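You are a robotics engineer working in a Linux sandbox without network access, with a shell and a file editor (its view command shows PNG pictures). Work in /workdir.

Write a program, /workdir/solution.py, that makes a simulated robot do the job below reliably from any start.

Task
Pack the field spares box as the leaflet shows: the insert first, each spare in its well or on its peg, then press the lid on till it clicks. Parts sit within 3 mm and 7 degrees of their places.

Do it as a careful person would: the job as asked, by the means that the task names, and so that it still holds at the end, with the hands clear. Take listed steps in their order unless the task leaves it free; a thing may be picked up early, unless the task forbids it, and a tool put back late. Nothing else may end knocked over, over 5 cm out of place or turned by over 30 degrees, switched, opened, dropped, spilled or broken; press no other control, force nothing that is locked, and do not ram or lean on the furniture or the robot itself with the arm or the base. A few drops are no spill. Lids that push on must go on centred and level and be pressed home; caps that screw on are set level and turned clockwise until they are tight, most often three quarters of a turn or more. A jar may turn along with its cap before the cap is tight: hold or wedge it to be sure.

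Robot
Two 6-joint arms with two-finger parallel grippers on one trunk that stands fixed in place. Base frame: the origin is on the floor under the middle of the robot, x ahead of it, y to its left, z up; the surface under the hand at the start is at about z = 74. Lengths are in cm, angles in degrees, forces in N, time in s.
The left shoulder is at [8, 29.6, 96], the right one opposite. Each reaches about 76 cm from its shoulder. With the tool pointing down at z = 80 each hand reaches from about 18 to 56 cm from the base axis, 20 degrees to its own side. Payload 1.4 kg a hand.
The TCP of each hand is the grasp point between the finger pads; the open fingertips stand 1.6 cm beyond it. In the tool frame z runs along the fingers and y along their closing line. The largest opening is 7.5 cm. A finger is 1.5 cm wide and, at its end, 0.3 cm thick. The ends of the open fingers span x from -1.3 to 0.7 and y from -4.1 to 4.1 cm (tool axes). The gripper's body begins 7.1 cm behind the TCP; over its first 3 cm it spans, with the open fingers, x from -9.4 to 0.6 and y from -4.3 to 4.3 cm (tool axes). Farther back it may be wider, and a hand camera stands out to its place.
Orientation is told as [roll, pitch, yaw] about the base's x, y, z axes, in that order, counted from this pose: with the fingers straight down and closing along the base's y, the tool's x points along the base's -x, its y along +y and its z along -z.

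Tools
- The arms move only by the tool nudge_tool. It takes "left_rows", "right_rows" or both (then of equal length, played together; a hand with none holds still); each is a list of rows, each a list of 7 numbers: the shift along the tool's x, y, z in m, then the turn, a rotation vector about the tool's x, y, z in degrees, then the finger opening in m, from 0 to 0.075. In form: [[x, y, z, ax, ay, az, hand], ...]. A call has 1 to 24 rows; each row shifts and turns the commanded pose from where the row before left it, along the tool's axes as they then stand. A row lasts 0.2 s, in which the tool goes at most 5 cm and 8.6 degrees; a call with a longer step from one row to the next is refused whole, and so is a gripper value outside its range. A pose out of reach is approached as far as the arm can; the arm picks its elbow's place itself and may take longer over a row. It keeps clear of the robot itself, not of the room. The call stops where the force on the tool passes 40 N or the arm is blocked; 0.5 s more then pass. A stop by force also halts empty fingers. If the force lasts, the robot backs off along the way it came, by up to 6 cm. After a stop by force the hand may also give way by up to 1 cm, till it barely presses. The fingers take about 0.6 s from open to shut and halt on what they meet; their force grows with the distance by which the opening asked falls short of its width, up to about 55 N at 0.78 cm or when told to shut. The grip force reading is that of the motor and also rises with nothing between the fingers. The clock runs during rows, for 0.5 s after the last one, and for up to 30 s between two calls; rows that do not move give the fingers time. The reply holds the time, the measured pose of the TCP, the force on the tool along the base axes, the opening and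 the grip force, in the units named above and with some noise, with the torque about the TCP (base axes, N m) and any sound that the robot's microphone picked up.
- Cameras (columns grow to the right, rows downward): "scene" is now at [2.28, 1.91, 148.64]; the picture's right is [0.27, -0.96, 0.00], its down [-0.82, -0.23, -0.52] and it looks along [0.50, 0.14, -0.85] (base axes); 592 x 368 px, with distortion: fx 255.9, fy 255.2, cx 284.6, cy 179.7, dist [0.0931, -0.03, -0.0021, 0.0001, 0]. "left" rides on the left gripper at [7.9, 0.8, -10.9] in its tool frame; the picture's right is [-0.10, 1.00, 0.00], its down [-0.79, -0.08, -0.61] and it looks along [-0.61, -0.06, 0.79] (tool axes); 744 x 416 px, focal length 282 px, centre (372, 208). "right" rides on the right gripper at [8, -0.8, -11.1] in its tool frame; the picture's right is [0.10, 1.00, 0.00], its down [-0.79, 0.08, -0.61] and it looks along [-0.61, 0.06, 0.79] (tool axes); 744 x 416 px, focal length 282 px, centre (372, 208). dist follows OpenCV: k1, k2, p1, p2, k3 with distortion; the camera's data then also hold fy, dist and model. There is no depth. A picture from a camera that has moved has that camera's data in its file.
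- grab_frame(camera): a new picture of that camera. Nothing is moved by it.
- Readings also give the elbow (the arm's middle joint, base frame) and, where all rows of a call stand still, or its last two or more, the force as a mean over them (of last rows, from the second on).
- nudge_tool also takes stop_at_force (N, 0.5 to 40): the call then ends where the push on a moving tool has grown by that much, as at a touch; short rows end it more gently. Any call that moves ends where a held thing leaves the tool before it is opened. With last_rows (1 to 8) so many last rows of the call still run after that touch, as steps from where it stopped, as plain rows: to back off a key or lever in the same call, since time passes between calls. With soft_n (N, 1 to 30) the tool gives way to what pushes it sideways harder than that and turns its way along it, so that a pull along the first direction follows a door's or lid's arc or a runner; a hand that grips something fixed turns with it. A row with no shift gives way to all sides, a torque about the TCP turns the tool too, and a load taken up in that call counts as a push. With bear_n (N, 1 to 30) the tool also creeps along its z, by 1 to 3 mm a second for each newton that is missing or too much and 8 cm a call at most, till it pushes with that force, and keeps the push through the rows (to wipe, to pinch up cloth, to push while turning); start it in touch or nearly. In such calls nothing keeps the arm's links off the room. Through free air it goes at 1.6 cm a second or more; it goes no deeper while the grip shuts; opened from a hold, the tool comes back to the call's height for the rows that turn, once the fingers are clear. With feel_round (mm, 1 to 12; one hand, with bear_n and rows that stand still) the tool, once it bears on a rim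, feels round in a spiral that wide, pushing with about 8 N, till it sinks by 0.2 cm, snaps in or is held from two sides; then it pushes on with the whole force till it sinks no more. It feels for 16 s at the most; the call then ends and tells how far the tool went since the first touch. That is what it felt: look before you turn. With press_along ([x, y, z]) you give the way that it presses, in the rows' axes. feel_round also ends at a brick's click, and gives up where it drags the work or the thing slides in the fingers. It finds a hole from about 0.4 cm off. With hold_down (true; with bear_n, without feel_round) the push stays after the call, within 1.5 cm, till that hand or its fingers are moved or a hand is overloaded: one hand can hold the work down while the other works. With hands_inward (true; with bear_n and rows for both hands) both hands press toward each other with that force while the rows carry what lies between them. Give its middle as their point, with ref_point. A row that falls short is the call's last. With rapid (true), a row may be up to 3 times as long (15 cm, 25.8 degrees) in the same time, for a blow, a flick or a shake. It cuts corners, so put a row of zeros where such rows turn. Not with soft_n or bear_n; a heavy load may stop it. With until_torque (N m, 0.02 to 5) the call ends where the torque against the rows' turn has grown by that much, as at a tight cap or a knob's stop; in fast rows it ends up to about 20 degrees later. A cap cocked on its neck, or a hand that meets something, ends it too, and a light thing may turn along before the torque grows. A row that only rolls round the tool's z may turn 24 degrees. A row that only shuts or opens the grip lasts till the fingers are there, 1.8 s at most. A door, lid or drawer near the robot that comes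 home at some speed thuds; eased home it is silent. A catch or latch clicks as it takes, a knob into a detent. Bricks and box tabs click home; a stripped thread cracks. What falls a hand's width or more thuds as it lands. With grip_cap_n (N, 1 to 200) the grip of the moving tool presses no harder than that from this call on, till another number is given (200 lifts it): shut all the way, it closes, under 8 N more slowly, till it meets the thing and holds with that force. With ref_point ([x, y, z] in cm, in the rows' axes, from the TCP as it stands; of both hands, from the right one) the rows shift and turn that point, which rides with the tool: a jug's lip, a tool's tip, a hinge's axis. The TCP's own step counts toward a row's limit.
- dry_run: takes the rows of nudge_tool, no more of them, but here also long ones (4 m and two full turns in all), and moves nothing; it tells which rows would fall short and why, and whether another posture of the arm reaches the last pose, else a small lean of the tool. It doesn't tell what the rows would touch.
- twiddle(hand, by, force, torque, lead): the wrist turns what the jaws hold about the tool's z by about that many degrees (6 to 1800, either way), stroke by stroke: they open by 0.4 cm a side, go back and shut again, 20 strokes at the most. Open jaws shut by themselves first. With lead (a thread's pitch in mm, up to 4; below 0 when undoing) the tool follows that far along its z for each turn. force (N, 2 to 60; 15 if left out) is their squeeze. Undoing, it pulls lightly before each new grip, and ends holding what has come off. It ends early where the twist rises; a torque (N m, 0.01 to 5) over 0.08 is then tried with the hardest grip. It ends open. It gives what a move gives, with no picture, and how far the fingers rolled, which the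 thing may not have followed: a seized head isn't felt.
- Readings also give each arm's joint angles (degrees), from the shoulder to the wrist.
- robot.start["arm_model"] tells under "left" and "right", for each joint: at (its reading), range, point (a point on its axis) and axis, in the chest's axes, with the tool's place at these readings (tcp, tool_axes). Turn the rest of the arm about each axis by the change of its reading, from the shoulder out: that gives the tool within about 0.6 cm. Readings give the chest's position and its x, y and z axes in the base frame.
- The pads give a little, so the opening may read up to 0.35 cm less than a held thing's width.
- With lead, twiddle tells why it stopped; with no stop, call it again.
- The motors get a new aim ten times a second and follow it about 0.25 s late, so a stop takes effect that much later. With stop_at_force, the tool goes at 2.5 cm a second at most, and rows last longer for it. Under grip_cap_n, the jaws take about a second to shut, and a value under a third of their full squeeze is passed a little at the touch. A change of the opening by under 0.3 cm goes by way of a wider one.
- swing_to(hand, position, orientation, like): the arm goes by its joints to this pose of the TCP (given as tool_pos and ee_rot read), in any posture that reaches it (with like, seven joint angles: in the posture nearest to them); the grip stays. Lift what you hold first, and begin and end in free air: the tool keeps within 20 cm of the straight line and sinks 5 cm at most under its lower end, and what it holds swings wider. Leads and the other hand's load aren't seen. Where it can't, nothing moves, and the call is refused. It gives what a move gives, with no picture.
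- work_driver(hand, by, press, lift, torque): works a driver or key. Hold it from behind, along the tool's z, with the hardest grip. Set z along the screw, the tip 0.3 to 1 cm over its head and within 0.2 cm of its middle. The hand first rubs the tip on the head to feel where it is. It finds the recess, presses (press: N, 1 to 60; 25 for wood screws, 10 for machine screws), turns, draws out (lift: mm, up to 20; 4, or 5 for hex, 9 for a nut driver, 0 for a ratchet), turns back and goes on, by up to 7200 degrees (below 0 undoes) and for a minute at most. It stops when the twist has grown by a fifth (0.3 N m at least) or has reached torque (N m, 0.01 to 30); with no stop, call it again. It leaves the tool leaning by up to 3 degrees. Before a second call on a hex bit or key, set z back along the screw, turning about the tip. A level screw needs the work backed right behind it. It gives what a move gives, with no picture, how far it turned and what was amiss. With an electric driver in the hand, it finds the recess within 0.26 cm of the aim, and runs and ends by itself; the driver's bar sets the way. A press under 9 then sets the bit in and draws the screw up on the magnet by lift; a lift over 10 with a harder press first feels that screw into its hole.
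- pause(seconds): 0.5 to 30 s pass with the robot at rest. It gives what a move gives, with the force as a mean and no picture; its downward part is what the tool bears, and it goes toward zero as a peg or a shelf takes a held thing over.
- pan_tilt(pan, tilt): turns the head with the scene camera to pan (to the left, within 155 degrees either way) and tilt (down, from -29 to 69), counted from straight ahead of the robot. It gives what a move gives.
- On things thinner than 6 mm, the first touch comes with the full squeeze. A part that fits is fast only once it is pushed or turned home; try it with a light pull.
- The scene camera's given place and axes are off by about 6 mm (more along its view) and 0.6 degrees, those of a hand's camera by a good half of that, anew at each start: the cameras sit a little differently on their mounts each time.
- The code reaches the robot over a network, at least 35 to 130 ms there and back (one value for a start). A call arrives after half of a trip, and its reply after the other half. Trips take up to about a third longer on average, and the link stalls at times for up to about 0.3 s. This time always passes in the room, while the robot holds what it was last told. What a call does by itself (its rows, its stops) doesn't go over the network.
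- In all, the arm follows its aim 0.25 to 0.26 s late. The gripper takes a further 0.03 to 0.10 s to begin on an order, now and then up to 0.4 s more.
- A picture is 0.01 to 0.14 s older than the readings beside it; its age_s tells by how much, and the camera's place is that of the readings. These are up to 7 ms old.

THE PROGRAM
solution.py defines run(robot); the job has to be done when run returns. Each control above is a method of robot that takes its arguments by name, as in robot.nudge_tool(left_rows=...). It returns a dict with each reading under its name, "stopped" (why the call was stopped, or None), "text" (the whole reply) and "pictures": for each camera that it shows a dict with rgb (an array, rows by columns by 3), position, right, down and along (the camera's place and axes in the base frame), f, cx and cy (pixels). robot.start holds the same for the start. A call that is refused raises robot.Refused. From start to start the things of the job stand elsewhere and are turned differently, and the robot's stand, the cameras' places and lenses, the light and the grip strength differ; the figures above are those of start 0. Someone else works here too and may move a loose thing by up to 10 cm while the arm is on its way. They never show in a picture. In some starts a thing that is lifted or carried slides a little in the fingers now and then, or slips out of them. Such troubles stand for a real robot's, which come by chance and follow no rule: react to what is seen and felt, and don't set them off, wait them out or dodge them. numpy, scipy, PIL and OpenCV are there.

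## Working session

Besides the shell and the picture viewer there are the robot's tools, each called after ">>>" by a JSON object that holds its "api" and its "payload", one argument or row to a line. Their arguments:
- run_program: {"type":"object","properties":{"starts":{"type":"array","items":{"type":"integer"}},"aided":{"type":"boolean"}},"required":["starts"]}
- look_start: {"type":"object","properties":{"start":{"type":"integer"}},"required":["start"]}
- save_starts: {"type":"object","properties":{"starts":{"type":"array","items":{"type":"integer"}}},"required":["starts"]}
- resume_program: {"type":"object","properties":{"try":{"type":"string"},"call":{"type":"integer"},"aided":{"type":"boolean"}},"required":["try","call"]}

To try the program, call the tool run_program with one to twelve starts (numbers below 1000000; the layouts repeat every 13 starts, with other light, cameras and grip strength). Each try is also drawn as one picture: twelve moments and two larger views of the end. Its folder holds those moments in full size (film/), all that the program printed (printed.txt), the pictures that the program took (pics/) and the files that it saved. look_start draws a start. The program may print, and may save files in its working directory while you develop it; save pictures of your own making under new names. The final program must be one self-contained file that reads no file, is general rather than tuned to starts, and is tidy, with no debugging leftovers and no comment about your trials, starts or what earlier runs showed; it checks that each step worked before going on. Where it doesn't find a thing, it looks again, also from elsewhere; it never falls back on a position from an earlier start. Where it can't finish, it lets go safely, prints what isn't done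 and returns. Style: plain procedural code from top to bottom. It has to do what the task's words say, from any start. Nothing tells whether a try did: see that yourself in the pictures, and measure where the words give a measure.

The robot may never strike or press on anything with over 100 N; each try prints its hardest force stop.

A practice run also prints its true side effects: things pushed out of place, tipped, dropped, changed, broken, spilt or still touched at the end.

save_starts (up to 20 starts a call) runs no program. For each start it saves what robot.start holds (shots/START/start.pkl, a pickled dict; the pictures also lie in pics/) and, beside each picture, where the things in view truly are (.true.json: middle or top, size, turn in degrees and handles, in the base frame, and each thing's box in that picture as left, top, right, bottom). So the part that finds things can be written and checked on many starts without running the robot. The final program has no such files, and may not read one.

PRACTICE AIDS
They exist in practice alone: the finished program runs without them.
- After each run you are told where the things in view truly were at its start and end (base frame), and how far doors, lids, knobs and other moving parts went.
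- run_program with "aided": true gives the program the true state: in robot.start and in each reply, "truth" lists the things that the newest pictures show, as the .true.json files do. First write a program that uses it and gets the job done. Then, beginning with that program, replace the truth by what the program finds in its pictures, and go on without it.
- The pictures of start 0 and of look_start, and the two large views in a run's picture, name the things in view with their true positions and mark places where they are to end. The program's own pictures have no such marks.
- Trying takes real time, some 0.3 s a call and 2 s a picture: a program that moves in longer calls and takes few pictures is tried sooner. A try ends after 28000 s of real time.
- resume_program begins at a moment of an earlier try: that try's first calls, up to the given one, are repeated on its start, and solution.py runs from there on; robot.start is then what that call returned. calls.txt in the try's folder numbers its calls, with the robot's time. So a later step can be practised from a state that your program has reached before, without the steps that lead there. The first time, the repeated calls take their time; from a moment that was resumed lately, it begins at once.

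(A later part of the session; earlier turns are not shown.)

```bash
cd /workdir; wc -l src/*; cat tools/mk.sh; cat src/g_motion.py
```

```text
  118 src/a_geometry.py
  237 src/b_models.py
  151 src/c_filter.py
  217 src/d_vision.py
  107 src/e_seeing.py
  131 src/f_finding.py
  273 src/g_motion.py
  257 src/h_plan.py
  281 src/j_handle.py
  183 src/k_job.py
 1955 total
#!/bin/bash
# mk.sh [extra files...]: builds solution.py from src plus development files
cd /workdir; cat src/[a-z]_*.py "$@" > solution.py; python3 -c "import ast;ast.parse(open('solution.py').read())" && wc -l solution.py


# ---------------------------------------------------------------- moving the soft arms
# A joint sticks until its command leads it by some degrees, so every command
# leads by what that joint last needed in that direction, plus its give under a load.

LEAD = np.array([[-0.7, -1.7, -1.4, -1.4, -1.25, -1.1], [0.7, 1.5, 0.7, 1.5, 1.25, 1.1]])
STIFFNESS = np.radians([8000, 8000, 8000, 1000, 1000, 1000])
JITTER_SHARE = np.array([0, 0.5, 1, 0.5, 0, 0])
HOLDING_URGE = np.array([0.55, 0.3, 0.3, 0.3, 0.4, 0.4])
SMALLEST_MOVE = np.array([0.04, 0.08, 0.06, 0.1, 0.1, 0.1])
TRAVEL_HEIGHT = TABLE + 9
SHOULDER = 1


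class Setback(Exception):
    """A step did not work. The job goes on from what the robot then holds and sees."""


def link_angles(hand):
    """The joint readings corrected for the play and give of the gears."""
    arm = ARMS[hand]
    return arm['joints'] + arm['effect'][:, 10:] @ arm['errors'][10:]


def angles_for(hand, poses):
    """The link angles at which the tool truly has these poses."""
    arm = ARMS[hand]
    angles = joints_for(hand, inverse(FRAMES[hand + ' foot']['pose']) @ poses @ inverse(FRAMES[hand]['pose']))
    typical = next((row for row in angles.reshape(-1, 6) if np.isfinite(row).all()), arm['joints'])
    return angles - joint_errors(hand, typical, np.zeros(6)) @ arm['errors']


def pose_at(hand, angles):
    """The tool's true pose at these link angles."""
    true = angles + joint_errors(hand, angles, np.zeros(6)) @ ARMS[hand]['errors']
    return FRAMES[hand + ' foot']['pose'] @ arm_chain(hand, true)[0] @ FRAMES[hand]['pose']


def room_to_limits(angles):
    """Degrees left to the nearest joint limit or to a straight elbow; negative when out of reach."""
    room = np.minimum(angles - JOINT_LOW, JOINT_HIGH - angles)
    room[..., 2] = np.minimum(room[..., 2], angles[..., 2] - np.degrees(FOREARM_BEND) - 3)
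    return np.nan_to_num(room.min(-1), nan=-99)


def within_limits(commands):
    low = JOINT_LOW + 0.5
    low[2] = np.degrees(FOREARM_BEND) + 3
    return np.clip(commands, low, JOINT_HIGH - 0.5)


def take_reply(reply):
    for hand, arm in ARMS.items():
        note_joints(hand, read_joints(reply, hand))
        arm['width'] = reply[hand + '_grip_width']
        FRAMES[hand]['model'] = gripper_model(arm['width'])
    STATE['reply'] = reply
    STATE['clicks'] += sum(sound in reply['text'].lower() for sound in ('click', 'snap'))


def friction_band(hand, angles):
    """The middle and half the width of the range of leads within which the joints stick at these angles.
    The jitter of the motors' aim narrows it as the elbow straightens."""
    arm = ARMS[hand]
    tool, axes, points = arm_chain(hand, angles)
    give = np.einsum('ij,ij->i', axes, np.cross(carry(tool, PAD) - points, [0, 0, -arm['load']])) / STIFFNESS
    jitter = 0.3 / np.sin(max(np.radians(angles[2]) - FOREARM_BEND, 0.1) / 2) - 0.45
    return arm['lead'].mean(0) - give, np.maximum(np.ptp(arm['lead'], axis=0) / 2 - jitter * JITTER_SHARE, 0.2)


def learn_leads(hand, ways):
    """Joints that have just slipped, each in this way (1, -1, or 0 if not), trail by the lead that they need."""
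    arm, now = ARMS[hand], link_angles(hand)
    middle, half = friction_band(hand, now)
    surplus = np.clip(arm['command'] - now - middle - ways * half, -0.8, 0.8) * (half > 0.4)
    arm['lead'] = np.clip(arm['lead'] + surplus * np.abs(ways) * (0.2 + 0.1 * np.outer([-1, 1], ways)), LEAD - 1.2, LEAD + 1.2)


def restate_command(robot, hand, command=None):
    """Sets the command outright, as rows add up their errors and a stop leaves it unknown. By default the arm stays put."""
    arm = ARMS[hand]
    if command is None:
        command, arm['urge'] = link_angles(hand) + friction_band(hand, arm['joints'])[0], np.zeros(6)
    arm['command'] = within_limits(command)
    pose = arm_chain(hand, arm['command'])[0]
    take_reply(robot.swing_to(hand=hand, position=pose[:3, 3].tolist(), like=list(STATE['reply'][hand + '_joint angles']),
                              orientation=Rotation.from_matrix((pose @ DOWN)[:3, :3]).as_euler('xyz', True).tolist()))


def send(robot, hand, commands, **options):
    """Plays joint commands, one to a row. It is a setback if the robot stops or its load slips out."""
    arm = ARMS[hand]
    rows, last = [], arm_chain(hand, arm['command'])[0]
    for command in within_limits(commands):
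        pose = arm_chain(hand, command)[0]
        step = as_step(inverse(last) @ pose)
        pieces = int(max(np.linalg.norm(step[:3]) / 4.9, np.degrees(np.linalg.norm(step[3:])) / 8.5)) + 1
        for k in range(pieces):
            moved = as_pose(step * k / pieces)[:3, :3].T @ step[:3] / pieces
            rows.append([*(moved / 100).tolist(), *np.degrees(step[3:] / pieces).tolist(), arm['opening'] / 100])
        last, arm['command'] = pose, command
    for first in range(0, len(rows), 24):
        reply = robot.nudge_tool(**{hand + '_rows': rows[first:first + 24]}, **options)
        trouble = reply['stopped'] or ('out of reach' in reply['text'] and 'a pose was out of reach')
        if trouble:
            arm.update(command=read_joints(reply, hand), load=max(arm['load'], 0))
        take_reply(reply)
        if trouble or (held_by(hand) and arm['opening'] == 0 and arm['width'] < 0.4):
            restate_command(robot, hand)
            raise Setback(trouble or 'it slipped out of the fingers')


def drive(robot, hand, path, free=True):
    """Leads the links along a path of angles; in free air it learns how far each joint trails."""
    arm, start = ARMS[hand], link_angles(hand)
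    steps = np.diff(np.r_[[start], path], axis=0)
    ways = np.clip(steps / (0.3 * np.abs(steps).mean(0) + 0.02), -1, 1)
    middles, halves = np.transpose([friction_band(hand, angles) for angles in path], (1, 0, 2))
    leads = middles + ways * halves
    arm['urge'] = 0.7 * ways[-1]
    send(robot, hand, np.r_[[start + leads[0]], path + leads])
    if free:
        learn_leads(hand, np.trunc(ways[-1]) * ((link_angles(hand) - start) * ways[-1] > 1))


def inch(robot, hand, goal, coarseness=1):
    """One small step toward link angles: a joint that is off is led harder each time until it slips,
    and is eased once it is there."""
    arm, now = ARMS[hand], link_angles(hand)
    error, (middle, half) = goal - now, friction_band(hand, now)
    off = np.abs(error) > SMALLEST_MOVE * coarseness
    harder = np.abs(arm['urge']) + 0.07 * coarseness + 0.4 * np.minimum(np.abs(error), 0.8) / half
    urge = np.sign(error) * np.where(error * arm['urge'] > 0, np.clip(harder, 0.65, 1 + 1.3 / half), 0.65)
    urge = np.where(off, urge, np.where(arm['urge'] < 0, -1, 1) * HOLDING_URGE)
    changed, arm['urge'] = off | (urge != arm['urge']), urge
    send(robot, hand, [np.where(changed, now + off * error + middle + urge * half, arm['command'])])
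    learn_leads(hand, np.sign(error) * (off & ((link_angles(hand) - now) * np.sign(error) > 0.2)))


def bear(robot, hand, load):
    """Commands the joints to stay where they are under a load (N, downward). A load below zero presses down."""
    arm, now = ARMS[hand], link_angles(hand)
    arm.update(load=load, urge=np.zeros(6))
    send(robot, hand, np.linspace(arm['command'], now + friction_band(hand, now)[0], 4)[1:])


def grip(robot, hand, opening, force=200):
    arm = ARMS[hand]
    arm['opening'] = float(np.clip(opening, 0, OPEN))
    send(robot, hand, [arm['command']] * 2, grip_cap_n=force)


def line_to(hand, goal, step):
    """Link angles along the straight way from the tool's pose to the goal."""
    start = where(hand)
    way = as_step(inverse(start) @ goal)
    count = int(max(np.linalg.norm(way[:3]), np.degrees(np.linalg.norm(way[3:])) / 2.5) / step) + 1
    path = angles_for(hand, np.array([start @ as_pose(way * (k + 1) / count) for k in range(count)]))
    path += np.linspace(1, 0, count + 1)[1:, None] * (link_angles(hand) - angles_for(hand, start))
    if not np.isfinite(path).all():
        raise Setback('a pose was out of reach')
    return path


def glide(robot, hand, goal, step=1.0, free=True):
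    drive(robot, hand, line_to(hand, goal, step), free)


def angles_to_put(hand, point, pose, wrist_slack):
    """Link angles for a tool pose. Wrist joints that are nearly right stay put; the others keep a point of the tool true."""
    now, angles = link_angles(hand), line_to(hand, pose, 9)[-1]
    angles[3:] = np.where(np.abs(angles - now) < wrist_slack, now, angles)[3:]
    for _ in range(3):
        here = carry(pose_at(hand, angles), point)
        _, axes, points = arm_chain(hand, angles)
        slope = np.radians(np.cross(axes[:3], here - points[:3]).T)
        angles[:3] += np.linalg.solve(slope.T @ slope + 1e-4 * np.eye(3), slope.T @ (carry(pose, point) - here))
    return angles


def pads_miss(hand, goal):
    return np.linalg.norm(carry(goal, PAD) - carry(where(hand), PAD))


def settle(robot, hand, goal, tolerance):
    """Brings the pads to their place in a tool pose by small steps; gives how far off they are left."""
    for _ in range(10):
        angles = angles_to_put(hand, PAD, goal, 2)
        if pads_miss(hand, goal) < tolerance and np.abs(angles - link_angles(hand))[3:].max() < 2:
            break
        inch(robot, hand, angles, tolerance / 0.08)
    return pads_miss(hand, goal)


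def creep_up(robot, hand, start, height):
    """Lifts the pads straight up from a tool pose with the wrist held still, in steps so short that they keep to the line."""
    arm = ARMS[hand]
    for _ in range(int(height / 0.25) + 8):
        risen, now = (carry(where(hand), PAD) - carry(start, PAD))[2], link_angles(hand)
        if risen > height:
            return
        error = angles_to_put(hand, PAD, shift(z=risen + 0.35) @ start, 30) - now
        ways, (middle, half) = np.sign(error) * (np.abs(error) > SMALLEST_MOVE), friction_band(hand, now)
        lead = ways * np.maximum(ways * (arm['command'] - now - middle) + np.abs(error), 0.85 * half)
        send(robot, hand, [np.where(ways == 0, arm['command'], now + middle + lead)])
        say('creep', f"{(carry(where(hand), PAD) - carry(start, PAD)) @ start[:3, 1]:.2f} {risen:.2f}")  # DEV


def lowest_point(hand, pose):
    spheres = hand_points(hand, OPEN)
    heights = [(carry(pose, spheres[:, :3])[:, 2] - spheres[:, 3]).min()]
    for name in held_by(hand):
        heights.append(carry(pose @ FRAMES[name]['pose'], FRAMES[name]['model']['creases'][:, :3])[:, 2].min())
    return min(heights)


def raised(hand, pose, height):
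    """The pose raised by a height, and drawn in toward the shoulder as far as the arm's reach calls for."""
    outward = unit(pose[:2, 3] - [6, 30 * SIDE[hand]])
    options = [shift(*-outward * pull, height) @ pose for pull in (0, 1, 2, 4, 7)]
    return next((option for option in options if room_to_limits(angles_for(hand, option)) > 2.5), pose)


def rise(robot, hand):
    """Takes the hand and its load straight up until they are truly above everything on the table."""
    for attempt in range(6):
        lack = TRAVEL_HEIGHT - lowest_point(hand, where(hand))
        if lack < 0.7:
            return
        glide(robot, hand, raised(hand, where(hand), min(lack + 0.3 + 0.3 * attempt, 4.5)), 1.2)
    if lack > 2:
        raise Setback('the hand could not rise')


def travel(robot, hand, goal):
    """Goes by the joints to a pose above the things, keeping the hand and its load above them."""
    rise(robot, hand)
    start, end = link_angles(hand), angles_for(hand, goal)
    if room_to_limits(end) < 0:
        raise Setback('a pose was out of reach')
    speed = np.array([4, 5, 6, 7, 7, 7]) * (0.8 if held_by(hand) else 1)
    count = int((np.abs(end - start) / speed).max() * 1.3) + 2
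    share = np.linspace(0, 1, count + 1)[1:]
    share = (share + (1 - np.cos(np.pi * share)) / 2) / 2
    path = start + share[:, None] * (end - start)
    for k in range(count - 1):
        pose = pose_at(hand, path[k])
        lack = TRAVEL_HEIGHT + 1 - lowest_point(hand, pose)
        if lack > 0:
            path[k] = angles_for(hand, raised(hand, pose, lack))
    drive(robot, hand, path)
    restate_command(robot, hand, ARMS[hand]['command'])


def park(robot, hand):
    pose = tool_pose((22, 48 * SIDE[hand], 96), 25 * SIDE[hand], 5)
    if np.linalg.norm(where(hand)[:3, 3] - pose[:3, 3]) > 5:
        travel(robot, hand, pose)


def make_way(robot, hand):
    """Parks the other hand."""
    park(robot, 'right' if hand == 'left' else 'left')


def begin_motion(robot):
    STATE['clicks'] = 0
    for arm in ARMS.values():
        arm.update(lead=LEAD.copy(), load=0, urge=np.zeros(6), opening=OPEN)
    take_reply(robot.start)
    for hand in ARMS:
        restate_command(robot, hand)
```

```bash
cd /workdir; cat src/j_handle.py src/k_job.py
```

```text
# ---------------------------------------------------------------- picking and placing

HOVER = 0.45
# Where the foot is tried, from the middle of its seat, when it does not go in at once.
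SEARCH_OFFSETS = np.r_[np.zeros((2, 3)), 0.08 * circle(4), 0.15 * circle(6)[[0, 3, 1, 4, 2, 5]]]
WEIGHTS = {'insert': 1.7, 'lid': 1.0}


def lose(name):
    """Marks a thing's place as unknown; its frame keeps the place where it last was."""
    rehang(name, None)
    FRAMES[name]['lost'] = True


def top_of(name):
    return carry(where(name), FRAMES[name]['model']['creases'][:, :3])[:, 2].max()


def aim_grip(robot, name, plan):
    """Looks at the thing to be picked and gives the tool's pose for the grip."""
    if look(robot, plan['hand'])['status'].get(name) == 'missing':
        lose(name)
        raise Setback('it is not where it was')
    moved = as_step(inverse(plan['source']) @ where(name))
    if np.linalg.norm(moved[:3]) > 1.2 or np.linalg.norm(moved[3:]) > 0.3 or is_packed(name):
        raise Setback('it stands otherwise than it seemed to')
    return where(name) @ plan['pick']


def check_hold(robot, name, hand):
    """Looks at a thing in the hand; gives what else the picture shows."""
    for _ in range(2):
        status = look(robot, hand)['status']
        if status.get(name) != 'missing':
            return status
    raise Setback('it is not in the fingers as it should be')


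def pick_up(robot, name, plan):
    hand, kind = plan['hand'], FRAMES[name]['kind']
    make_way(robot, hand)
    ARMS[hand]['opening'] = plan['opening']
    travel(robot, hand, overhead(hand, plan['source'] @ plan['pick'], plan['source']))
    over_top = top_of(name) + 1.6 - carry(where(name) @ plan['pick'], PAD)[2]
    for height, tolerance in ((over_top, 0.3), (0, 0.2)):
        goal = above(hand, aim_grip(robot, name, plan), height)
        glide(robot, hand, goal)
        miss = settle(robot, hand, goal, tolerance)
    if miss > 0.7 or settle(robot, hand, aim_grip(robot, name, plan), 0.1) > 0.45:
        raise Setback('the hand could not get to it')
    note('grasp', name, plan)  # DEV
    grip(robot, hand, 0, 200 if name in LARGE else 25)
    note('gripped', name, plan)  # DEV
    if abs(ARMS[hand]['width'] + 0.1 - plan['width']) > 0.3:
        grip(robot, hand, plan['opening'])
        lose(name)
        raise Setback('the fingers did not close on it')
    loosen(name, doubt(0.1, 0.02, 1.5, 12 if kind == 'nut' else 2))
    rehang(name, hand)
    ARMS[hand]['load'] = WEIGHTS.get(name, 0.2)
    rise(robot, hand)
    check_hold(robot, name, hand)
    note('lifted', name, plan)  # DEV


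def goal_of(name, plan):
    """The pose in which a held thing is to rest. A spare may be turned about its own axis as it sits in the fingers."""
    twist = 0 if name in LARGE else heading(plan['pick'] @ FRAMES[name]['pose'])
    return where(plan['parent']) @ plan['goal'] @ turn('z', twist)


def tool_for(name, plan):
    return goal_of(name, plan) @ inverse(FRAMES[name]['pose'])


def height_left(name, plan):
    return where(name)[2, 3] - goal_of(name, plan)[2, 3]


def watch(robot, name, plan):
    """Looks at a held thing and at its seat; tells whether the seat is hidden."""
    status = check_hold(robot, name, plan['hand']).get(plan['parent'])
    if status == 'missing':
        raise Setback(f"the {plan['parent']} is not where it was")
    return status == 'hidden'


def peer_past(robot, name, plan):
    """Holds a large thing aside for a look at the box that it hides."""
    hand, over = plan['hand'], where(plan['hand'])
    glide(robot, hand, max((over @ shift(y=y) for y in (7, -7)), key=lambda pose: room_to_limits(angles_for(hand, pose))))
    watch(robot, name, plan)
    glide(robot, hand, overhead(hand, tool_for(name, plan), goal_of(name, plan)))


def bring_over(robot, name, plan, heights):
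    """Carries a held thing over its goal and comes down to each of these heights in turn."""
    hand = plan['hand']
    travel(robot, hand, overhead(hand, tool_for(name, plan), goal_of(name, plan)))
    for height in heights:
        if watch(robot, name, plan) and name in LARGE:
            peer_past(robot, name, plan)
        goal = above(hand, tool_for(name, plan), height)
        glide(robot, hand, goal)
        settle(robot, hand, goal, 0.3)


def shoulder_way(hand, point):
    """How far a point that rides with the tool goes for each degree of the shoulder."""
    _, axes, points = arm_chain(hand, link_angles(hand))
    return np.radians(np.cross(axes[SHOULDER], point - points[SHOULDER]))


def misalignment(name, plan, mouth):
    """How far a held thing's rim would miss a pose if the shoulder alone lowered it there."""
    foot = where(name)[:3, 3]
    way = shoulder_way(plan['hand'], foot)
    miss = foot + way / way[2] * (mouth[2, 3] - foot[2]) - mouth[:3, 3]
    turned = as_step(inverse(mouth) @ where(name))[3:] * FRAMES[name]['model']['radius']
    return np.linalg.norm(np.r_[miss, turned * ([0.3, 0.3, 0.7] if name in LARGE else [0.25, 0.25, 0])])


def line_up(robot, name, plan, lift):
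    """Holds a thing just over the mouth of its seat, so that lowering the shoulder alone takes it in."""
    hand, large = plan['hand'], name in LARGE
    tolerance, wrist_slack = (0.06, 0.25) if large else (0.04, 1.2)
    watch(robot, name, plan)
    for _ in range(4):
        mouth, in_hand = lift @ goal_of(name, plan), FRAMES[name]['pose']
        way = shoulder_way(hand, mouth[:3, 3])
        tool = shift(*way / way[2] * HOVER) @ mouth @ inverse(in_hand)
        for step in range(25):
            angles, now = angles_to_put(hand, in_hand[:3, 3], tool, wrist_slack), link_angles(hand)
            if abs((angles - now)[SHOULDER] * way[2]) < 0.25:
                angles[SHOULDER] = now[SHOULDER]
                if misalignment(name, plan, mouth) < tolerance + 0.001 * step:
                    break
            inch(robot, hand, angles)
        inch(robot, hand, link_angles(hand))
        note('inched', name, plan, lift)  # DEV
        watch(robot, name, plan)
        note('lined', name, plan, lift)  # DEV
        if misalignment(name, plan, lift @ goal_of(name, plan)) < tolerance + 0.025:
            return


def dip(robot, hand, level):
    """Lowers the pads to a level by the shoulder alone, or until the hand bears lightly on something."""
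    arm = ARMS[hand]
    sticking = sum(friction_band(hand, arm['joints']))[SHOULDER]
    for _ in range(20):
        command, angle = arm['command'].copy(), link_angles(hand)[SHOULDER]
        if carry(where(hand), PAD)[2] < level or command[SHOULDER] - angle > sticking + 1.2:
            return
        command[SHOULDER] = max(command[SHOULDER] + 0.3, angle + sticking - 0.2)
        send(robot, hand, [command])


def lower(robot, name, plan, height):
    """Dips a held thing to a height above its goal."""
    dip(robot, plan['hand'], carry(where(plan['hand']), PAD)[2] + height - height_left(name, plan))


def unsettle_box():
    """Contact may have shifted the box, and the insert in it."""
    loosen('box', doubt(0.15, 0, 0, 0.6))
    if FRAMES['insert']['parent'] == 'box':
        loosen('insert', doubt(0.05, 0, 0, 0.2))


def let_go(robot, hand, opening):
    """Opens the fingers and draws them up past what they held."""
    start, tops = where(hand), [top_of(name) for name in held_by(hand)]
    bear(robot, hand, 0)
    grip(robot, hand, opening)
    for name in held_by(hand):
        rehang(name, None)
    creep_up(robot, hand, start, max(tops, default=0) + 0.3 - carry(start, PAD)[2])
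    rise(robot, hand)


def release_opening(name, plan):
    """How wide the fingers can open round a held thing without coming much nearer to others."""
    tool, solids = where(plan['hand']), solids_near(where(name)[:3, 3], others(name))
    openings = [min(OPEN, plan['width'] + extra) for extra in (2, 1.6, 1.3, 1.0, RELEASE)]
    gaps = [clearance(hand_points(plan['hand'], opening), [tool], solids, carry(tool, PAD)[2] + 0.4) for opening in openings]
    return next(opening for opening, gap in zip(openings, gaps) if gap > min(gaps[-1] - 0.03, 0.45))


def confirm_rest(robot, name, plan, pose, cov):
    """Lets go of a thing and sees whether it stays at this pose."""
    say('release', release_opening(name, plan) - plan['width'])  # DEV
    let_go(robot, plan['hand'], release_opening(name, plan))
    set_frame(name, plan['parent'], inverse(where(plan['parent'])) @ pose, cov)
    if plan['parent']:
        unsettle_box()
    status = look(robot, plan['hand'])['status'].get(name)
    note('rests', name, plan)  # DEV
    if status == 'missing':
        lose(name)
        raise Setback('it did not stay where it was put')


def set_down(robot, name, plan):
    """Stands a held thing on the table."""
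    bring_over(robot, name, plan, [0.8])
    lower(robot, name, plan, -0.15)
    pose = shift(*where(name)[:2, 3] - plan['goal'][:2, 3]) @ goal_of(name, plan)
    confirm_rest(robot, name, plan, pose, doubt(0.2, 0.03, 0.1, 5, room_axes(pose)))


def push_down(robot, name, plan):
    """Takes a thing that has entered its seat down to the floor of it."""
    hand = plan['hand']
    glide(robot, hand, shift(z=-height_left(name, plan) - 0.1) @ where(hand), 0.5, free=False)
    lower(robot, name, plan, 0)
    unsettle_box()
    watch(robot, name, plan)
    note('pushed', name, plan)  # DEV
    return height_left(name, plan) < 0.35


def put_in(robot, name, plan):
    """Puts a held thing into its seat."""
    hand, depth = plan['hand'], seat_of(name)[2]
    over_rim = where('box')[2, 3] + BOX['height'] + 0.8 - goal_of(name, plan)[2, 3]
    bring_over(robot, name, plan, [over_rim, depth + 0.9] if name in SPARES else [depth + 1.2])
    for offset in SEARCH_OFFSETS:
        line_up(robot, name, plan, shift(*offset[:2], depth))
        checkpoint('hover')  # DEV
        lower(robot, name, plan, depth - (0.5 if name == 'lid' else 0.3))
        note('dipped', name, plan, shift(z=depth))  # DEV
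        if height_left(name, plan) < depth - 0.2 and (name == 'lid' or push_down(robot, name, plan)):
            cov = doubt(0.06, 0.1, 0.4, 0.4) if name in LARGE else doubt(0.04, 0.05, 1, 8)
            return confirm_rest(robot, name, plan, goal_of(name, plan) @ shift(z=-DROP.get(name, 0)), cov)
        glide(robot, hand, shift(z=depth + 0.8 - height_left(name, plan)) @ where(hand), 0.5, free=False)
        unsettle_box()
    raise Setback('it would not go into its place')


def pressing_pose(hand):
    """The most upright tool pose with the fingertips on the middle of the lid's handle, and its cost."""
    spot = carry(where('lid'), np.array([0, 0, LID['handle'][4]]))
    azimuth = np.degrees(np.arctan2(spot[1] - 30 * SIDE[hand], spot[0] - 6))
    for tilt in range(10, 55, 3):
        pose = tool_pose(spot, azimuth, tilt) @ shift(-0.6, 0, -FINGER[0][0])
        if angles_for(hand, pose)[2] > 60:
            break
    return tilt, pose


def press_lid(robot):
    """Presses on the middle of the lid, straight down and harder and harder, until it clicks."""
    hand = min(SIDE, key=lambda hand: pressing_pose(hand)[0])
    make_way(robot, hand)
    ARMS[hand]['opening'] = 0.3
    travel(robot, hand, above(hand, pressing_pose(hand)[1], 4))
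    for height in (1.5, 0.5):
        if look(robot, hand)['status'].get('lid') == 'missing':
            raise Setback('the box is not where it was')
        goal = above(hand, pressing_pose(hand)[1], height)
        glide(robot, hand, goal)
        settle(robot, hand, goal, 0.2)
    dip(robot, hand, carry(goal, PAD)[2] - 1.2)
    clicks = STATE['clicks']
    for force in range(6, 40, 3):
        home = STATE['clicks'] > clicks
        bear(robot, hand, -force)
        say('press', force, STATE['reply'][hand + '_wrist_force'], where(hand)[:3, 3] - goal[:3, 3], ARMS[hand]['command'] - link_angles(hand))  # DEV
        if home:
            break
    STATE['lid home'] = STATE['clicks'] > clicks
    bear(robot, hand, 0)
    glide(robot, hand, above(hand, where(hand), 4))
    unsettle_box()
    look(robot, hand)
    if not STATE['lid home']:
        rehang('lid', None)
        raise Setback('it did not click')


# ---------------------------------------------------------------- the job

ORDER = ['insert', *SPARES, 'lid']
FIRST_VIEWS = [(38, -15), (58, -15), (58, 18), (38, 18)]
MORE_VIEWS = [(28, 25), (48, 32), (66, 25), (66, 4), (48, 4), (28, 4), (28, -10), (28, -25), (48, -30), (66, -22), (66, -6)]
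AROUND = np.array([(0, 0), (7, 0), (-7, 0), (0, 9), (0, -9)])


def view(robot, spot):
    """Looks at a spot of the bench with the nearer hand's camera."""
    hand = 'left' if spot[1] > 0 else 'right'
    spot = np.clip(spot, (26, -50), (68, 55))
    azimuth = np.degrees(np.arctan2(spot[1] - 30 * SIDE[hand], spot[0] - 6))
    poses = [tool_pose((*spot, TABLE), azimuth, tilt) @ shift(1.4, 0, -17) for tilt in range(8, 50, 8)]
    make_way(robot, hand)
    ARMS[hand]['opening'] = OPEN
    travel(robot, hand, next((pose for pose in poses if room_to_limits(angles_for(hand, pose)) > 5), poses[-1]))
    return look(robot, hand)


def overview(robot, pan=12, tilt=56):
    """Looks at the whole bench with the hands out of the way."""
    for hand in SIDE:
        park(robot, hand)
    take_reply(robot.pan_tilt(pan=pan, tilt=tilt))
    return look(robot, 'scene')


def find_large_things(robot):
    for pan, tilt in ((12, 56), (22, 52), (2, 60)):
        if any(map(is_lost, ('insert', 'lid', 'box'))):
            shot = overview(robot, pan, tilt)
            for names in (['insert'], ['lid', 'box'], ['picking tray']):
                search(shot, names)
    if is_lost('lid tray') and not is_lost('insert') and not is_lost('lid'):
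        middle = (where('insert')[:2, 3] + where('lid')[:2, 3]) / 2
        set_frame('lid tray', None, shift(*middle, TABLE) @ turn('z', heading(where('insert'))), doubt(0.5, 0.02, 0.1, 2),
                  model=MODELS['lid tray'], kind='lid tray')


def find_moved_box(shot):
    """Finds the box, with what is in it, within a hand's width of where it was."""
    names, wide = ['box'] + [name for name in ORDER if is_packed(name)], doubt(5, 0.02, 0.1, 15)
    best = max((fit_frames(shot, names, wide) for _ in range(8)), key=rating)
    if rating(best) > max(0.75, rating(fit_frames(shot, names)) + 0.1):
        loosen('box', wide)
        learn(best['slope'], best['information'], best['pull'])


def find_in_seat(shot, name):
    """Sees whether a lost thing sits in its seat after all."""
    parent, seat, _ = seat_of(name)
    if name in FRAMES and is_lost(name) and not is_lost(parent) and (name in LARGE or is_packed('insert')):
        last, seat = FRAMES[name]['pose'], seat @ shift(z=-DROP.get(name, 0))
        if name == 'insert' and (inverse(where(parent)) @ last)[0, 0] < 0:
            seat = seat @ turn('z', 180)
        set_frame(name, parent, seat, doubt(0.06, 0.1, 0.5, 0.5) if name in LARGE else doubt(0.04, 0.05, 1, 20), lost=False)
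        result = fit_frames(shot, [name], slack(name))
        if rating(result) < LEAST_RATING.get(kind_of(name), 1.0) or follow(shot, name) != 'seen':
            FRAMES[name].update(parent=None, pose=last, lost=True)


def find(robot, names):
    """Looks from one place after another until these things are known, first around where they last were."""
    for leniency in (0, 0.12):
        find_large_things(robot)
        near = [where(name)[:2, 3] + step for name in names if name in FRAMES and is_lost(name) for step in AROUND]
        for spot in near + (MORE_VIEWS + FIRST_VIEWS):
            if not any(map(is_lost, names)):
                return
            shot = view(robot, spot)
            for name in ORDER:
                find_in_seat(shot, name)
            search(shot, [name for name in LARGE if name != 'lid tray'])
            for lying in (False, True):
                search(shot, SPARES, (spot, (15, 25)), lying, leniency)
        if any(map(is_lost, names)):
            for name in ORDER + ['box'] * (not any(map(is_packed, ORDER))):
                if not is_lost(name) and not is_packed(name):
                    lose(name)


def survey(robot):
    find_large_things(robot)
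    for spot in FIRST_VIEWS:
        search(view(robot, spot), SPARES)
    STATE['surveyed'] = True
    find(robot, ['box', *ORDER])


def check_contents(robot):
    """Sees the insert and every spare in its seat before the lid goes on."""
    unseen = ORDER[:-1]
    for step in AROUND:
        status = view(robot, where('box')[:2, 3] + step)['status']
        unseen = [name for name in unseen if status.get(name) != 'seen']
        if not unseen:
            break
    for name in set(unseen) & set(SPARES):
        lose(name)
    amiss = [name for name in ORDER[:-1] if name in unseen or not is_packed(name)]
    if amiss:
        raise Setback('not seen to sit right: ' + ', '.join(amiss))


def empty_hands(robot):
    """After a setback: takes the hands up, sees where the box now is and puts down what is still held."""
    for hand, arm in ARMS.items():
        restate_command(robot, hand)
        if arm['opening'] > 0 or arm['width'] < 0.4 or not held_by(hand):
            for name in held_by(hand):
                lose(name)
            let_go(robot, hand, max(arm['opening'], arm['width'] + RELEASE))
    if not is_lost('box'):
        find_moved_box(overview(robot))
    for name in held_by('left') + held_by('right'):
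        set_down(robot, name, plan_putting_aside(name, STATE['plan']))


def advance(robot, name, failed):
    """Takes a thing one move nearer to being packed."""
    if name == 'lid' and not covers('box', where('lid')[:3, 3]):
        check_contents(robot)
    if not is_packed(name):
        plan = STATE['plan'] = plan_next(name, failed)
        note('plan', name, plan)  # DEV
        pick_up(robot, name, plan)
        checkpoint('held')  # DEV
        (put_in if plan['parent'] else set_down)(robot, name, plan)
        checkpoint('done')  # DEV
    elif name == 'lid':
        press_lid(robot)


def pack(robot):
    """Packs the things in the leaflet's order, going back to any that is no longer in its seat."""
    failed, troubled = {name: [] for name in ORDER}, False
    for _ in range(80):
        name = 'lid' if is_packed('lid') else next(name for name in ORDER if not is_packed(name))
        if STATE['lid home'] or len(failed[name]) > 7:
            return
        try:
            if troubled:
                empty_hands(robot)
            STATE['plan'], troubled = None, False
            if not STATE['surveyed']:
                survey(robot)
                checkpoint('surveyed')  # DEV
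            find(robot, ['box', name])
            if is_lost('box') or is_lost(name):
                return
            advance(robot, name, failed[name])
        except (Setback, robot.Refused) as trouble:
            print(f'Setback with the {name}: {trouble}')
            failed[name].append(STATE['plan'] and (STATE['plan']['hand'], STATE['plan']['tilt']))
            troubled = True


def withdraw(robot):
    """Puts down what is still held and takes both hands clear."""
    for _ in range(3):
        try:
            if held_by('left') + held_by('right'):
                empty_hands(robot)
            for hand in SIDE:
                park(robot, hand)
            return
        except (Setback, robot.Refused) as trouble:
            print(f'Setback while taking the hands clear: {trouble}')


def run(robot):
    STATE.update({'plan': None, 'surveyed': False, 'lid home': False})
    begin_estimate(robot.start)
    begin_motion(robot)
    pack(robot)
    withdraw(robot)
    left_over = [name for name in ORDER if not is_packed(name)]
    if left_over:
        print('Not packed: ' + ', '.join(left_over))
    print('The lid has clicked home.' if STATE['lid home'] else 'The lid is not pressed home.')
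```

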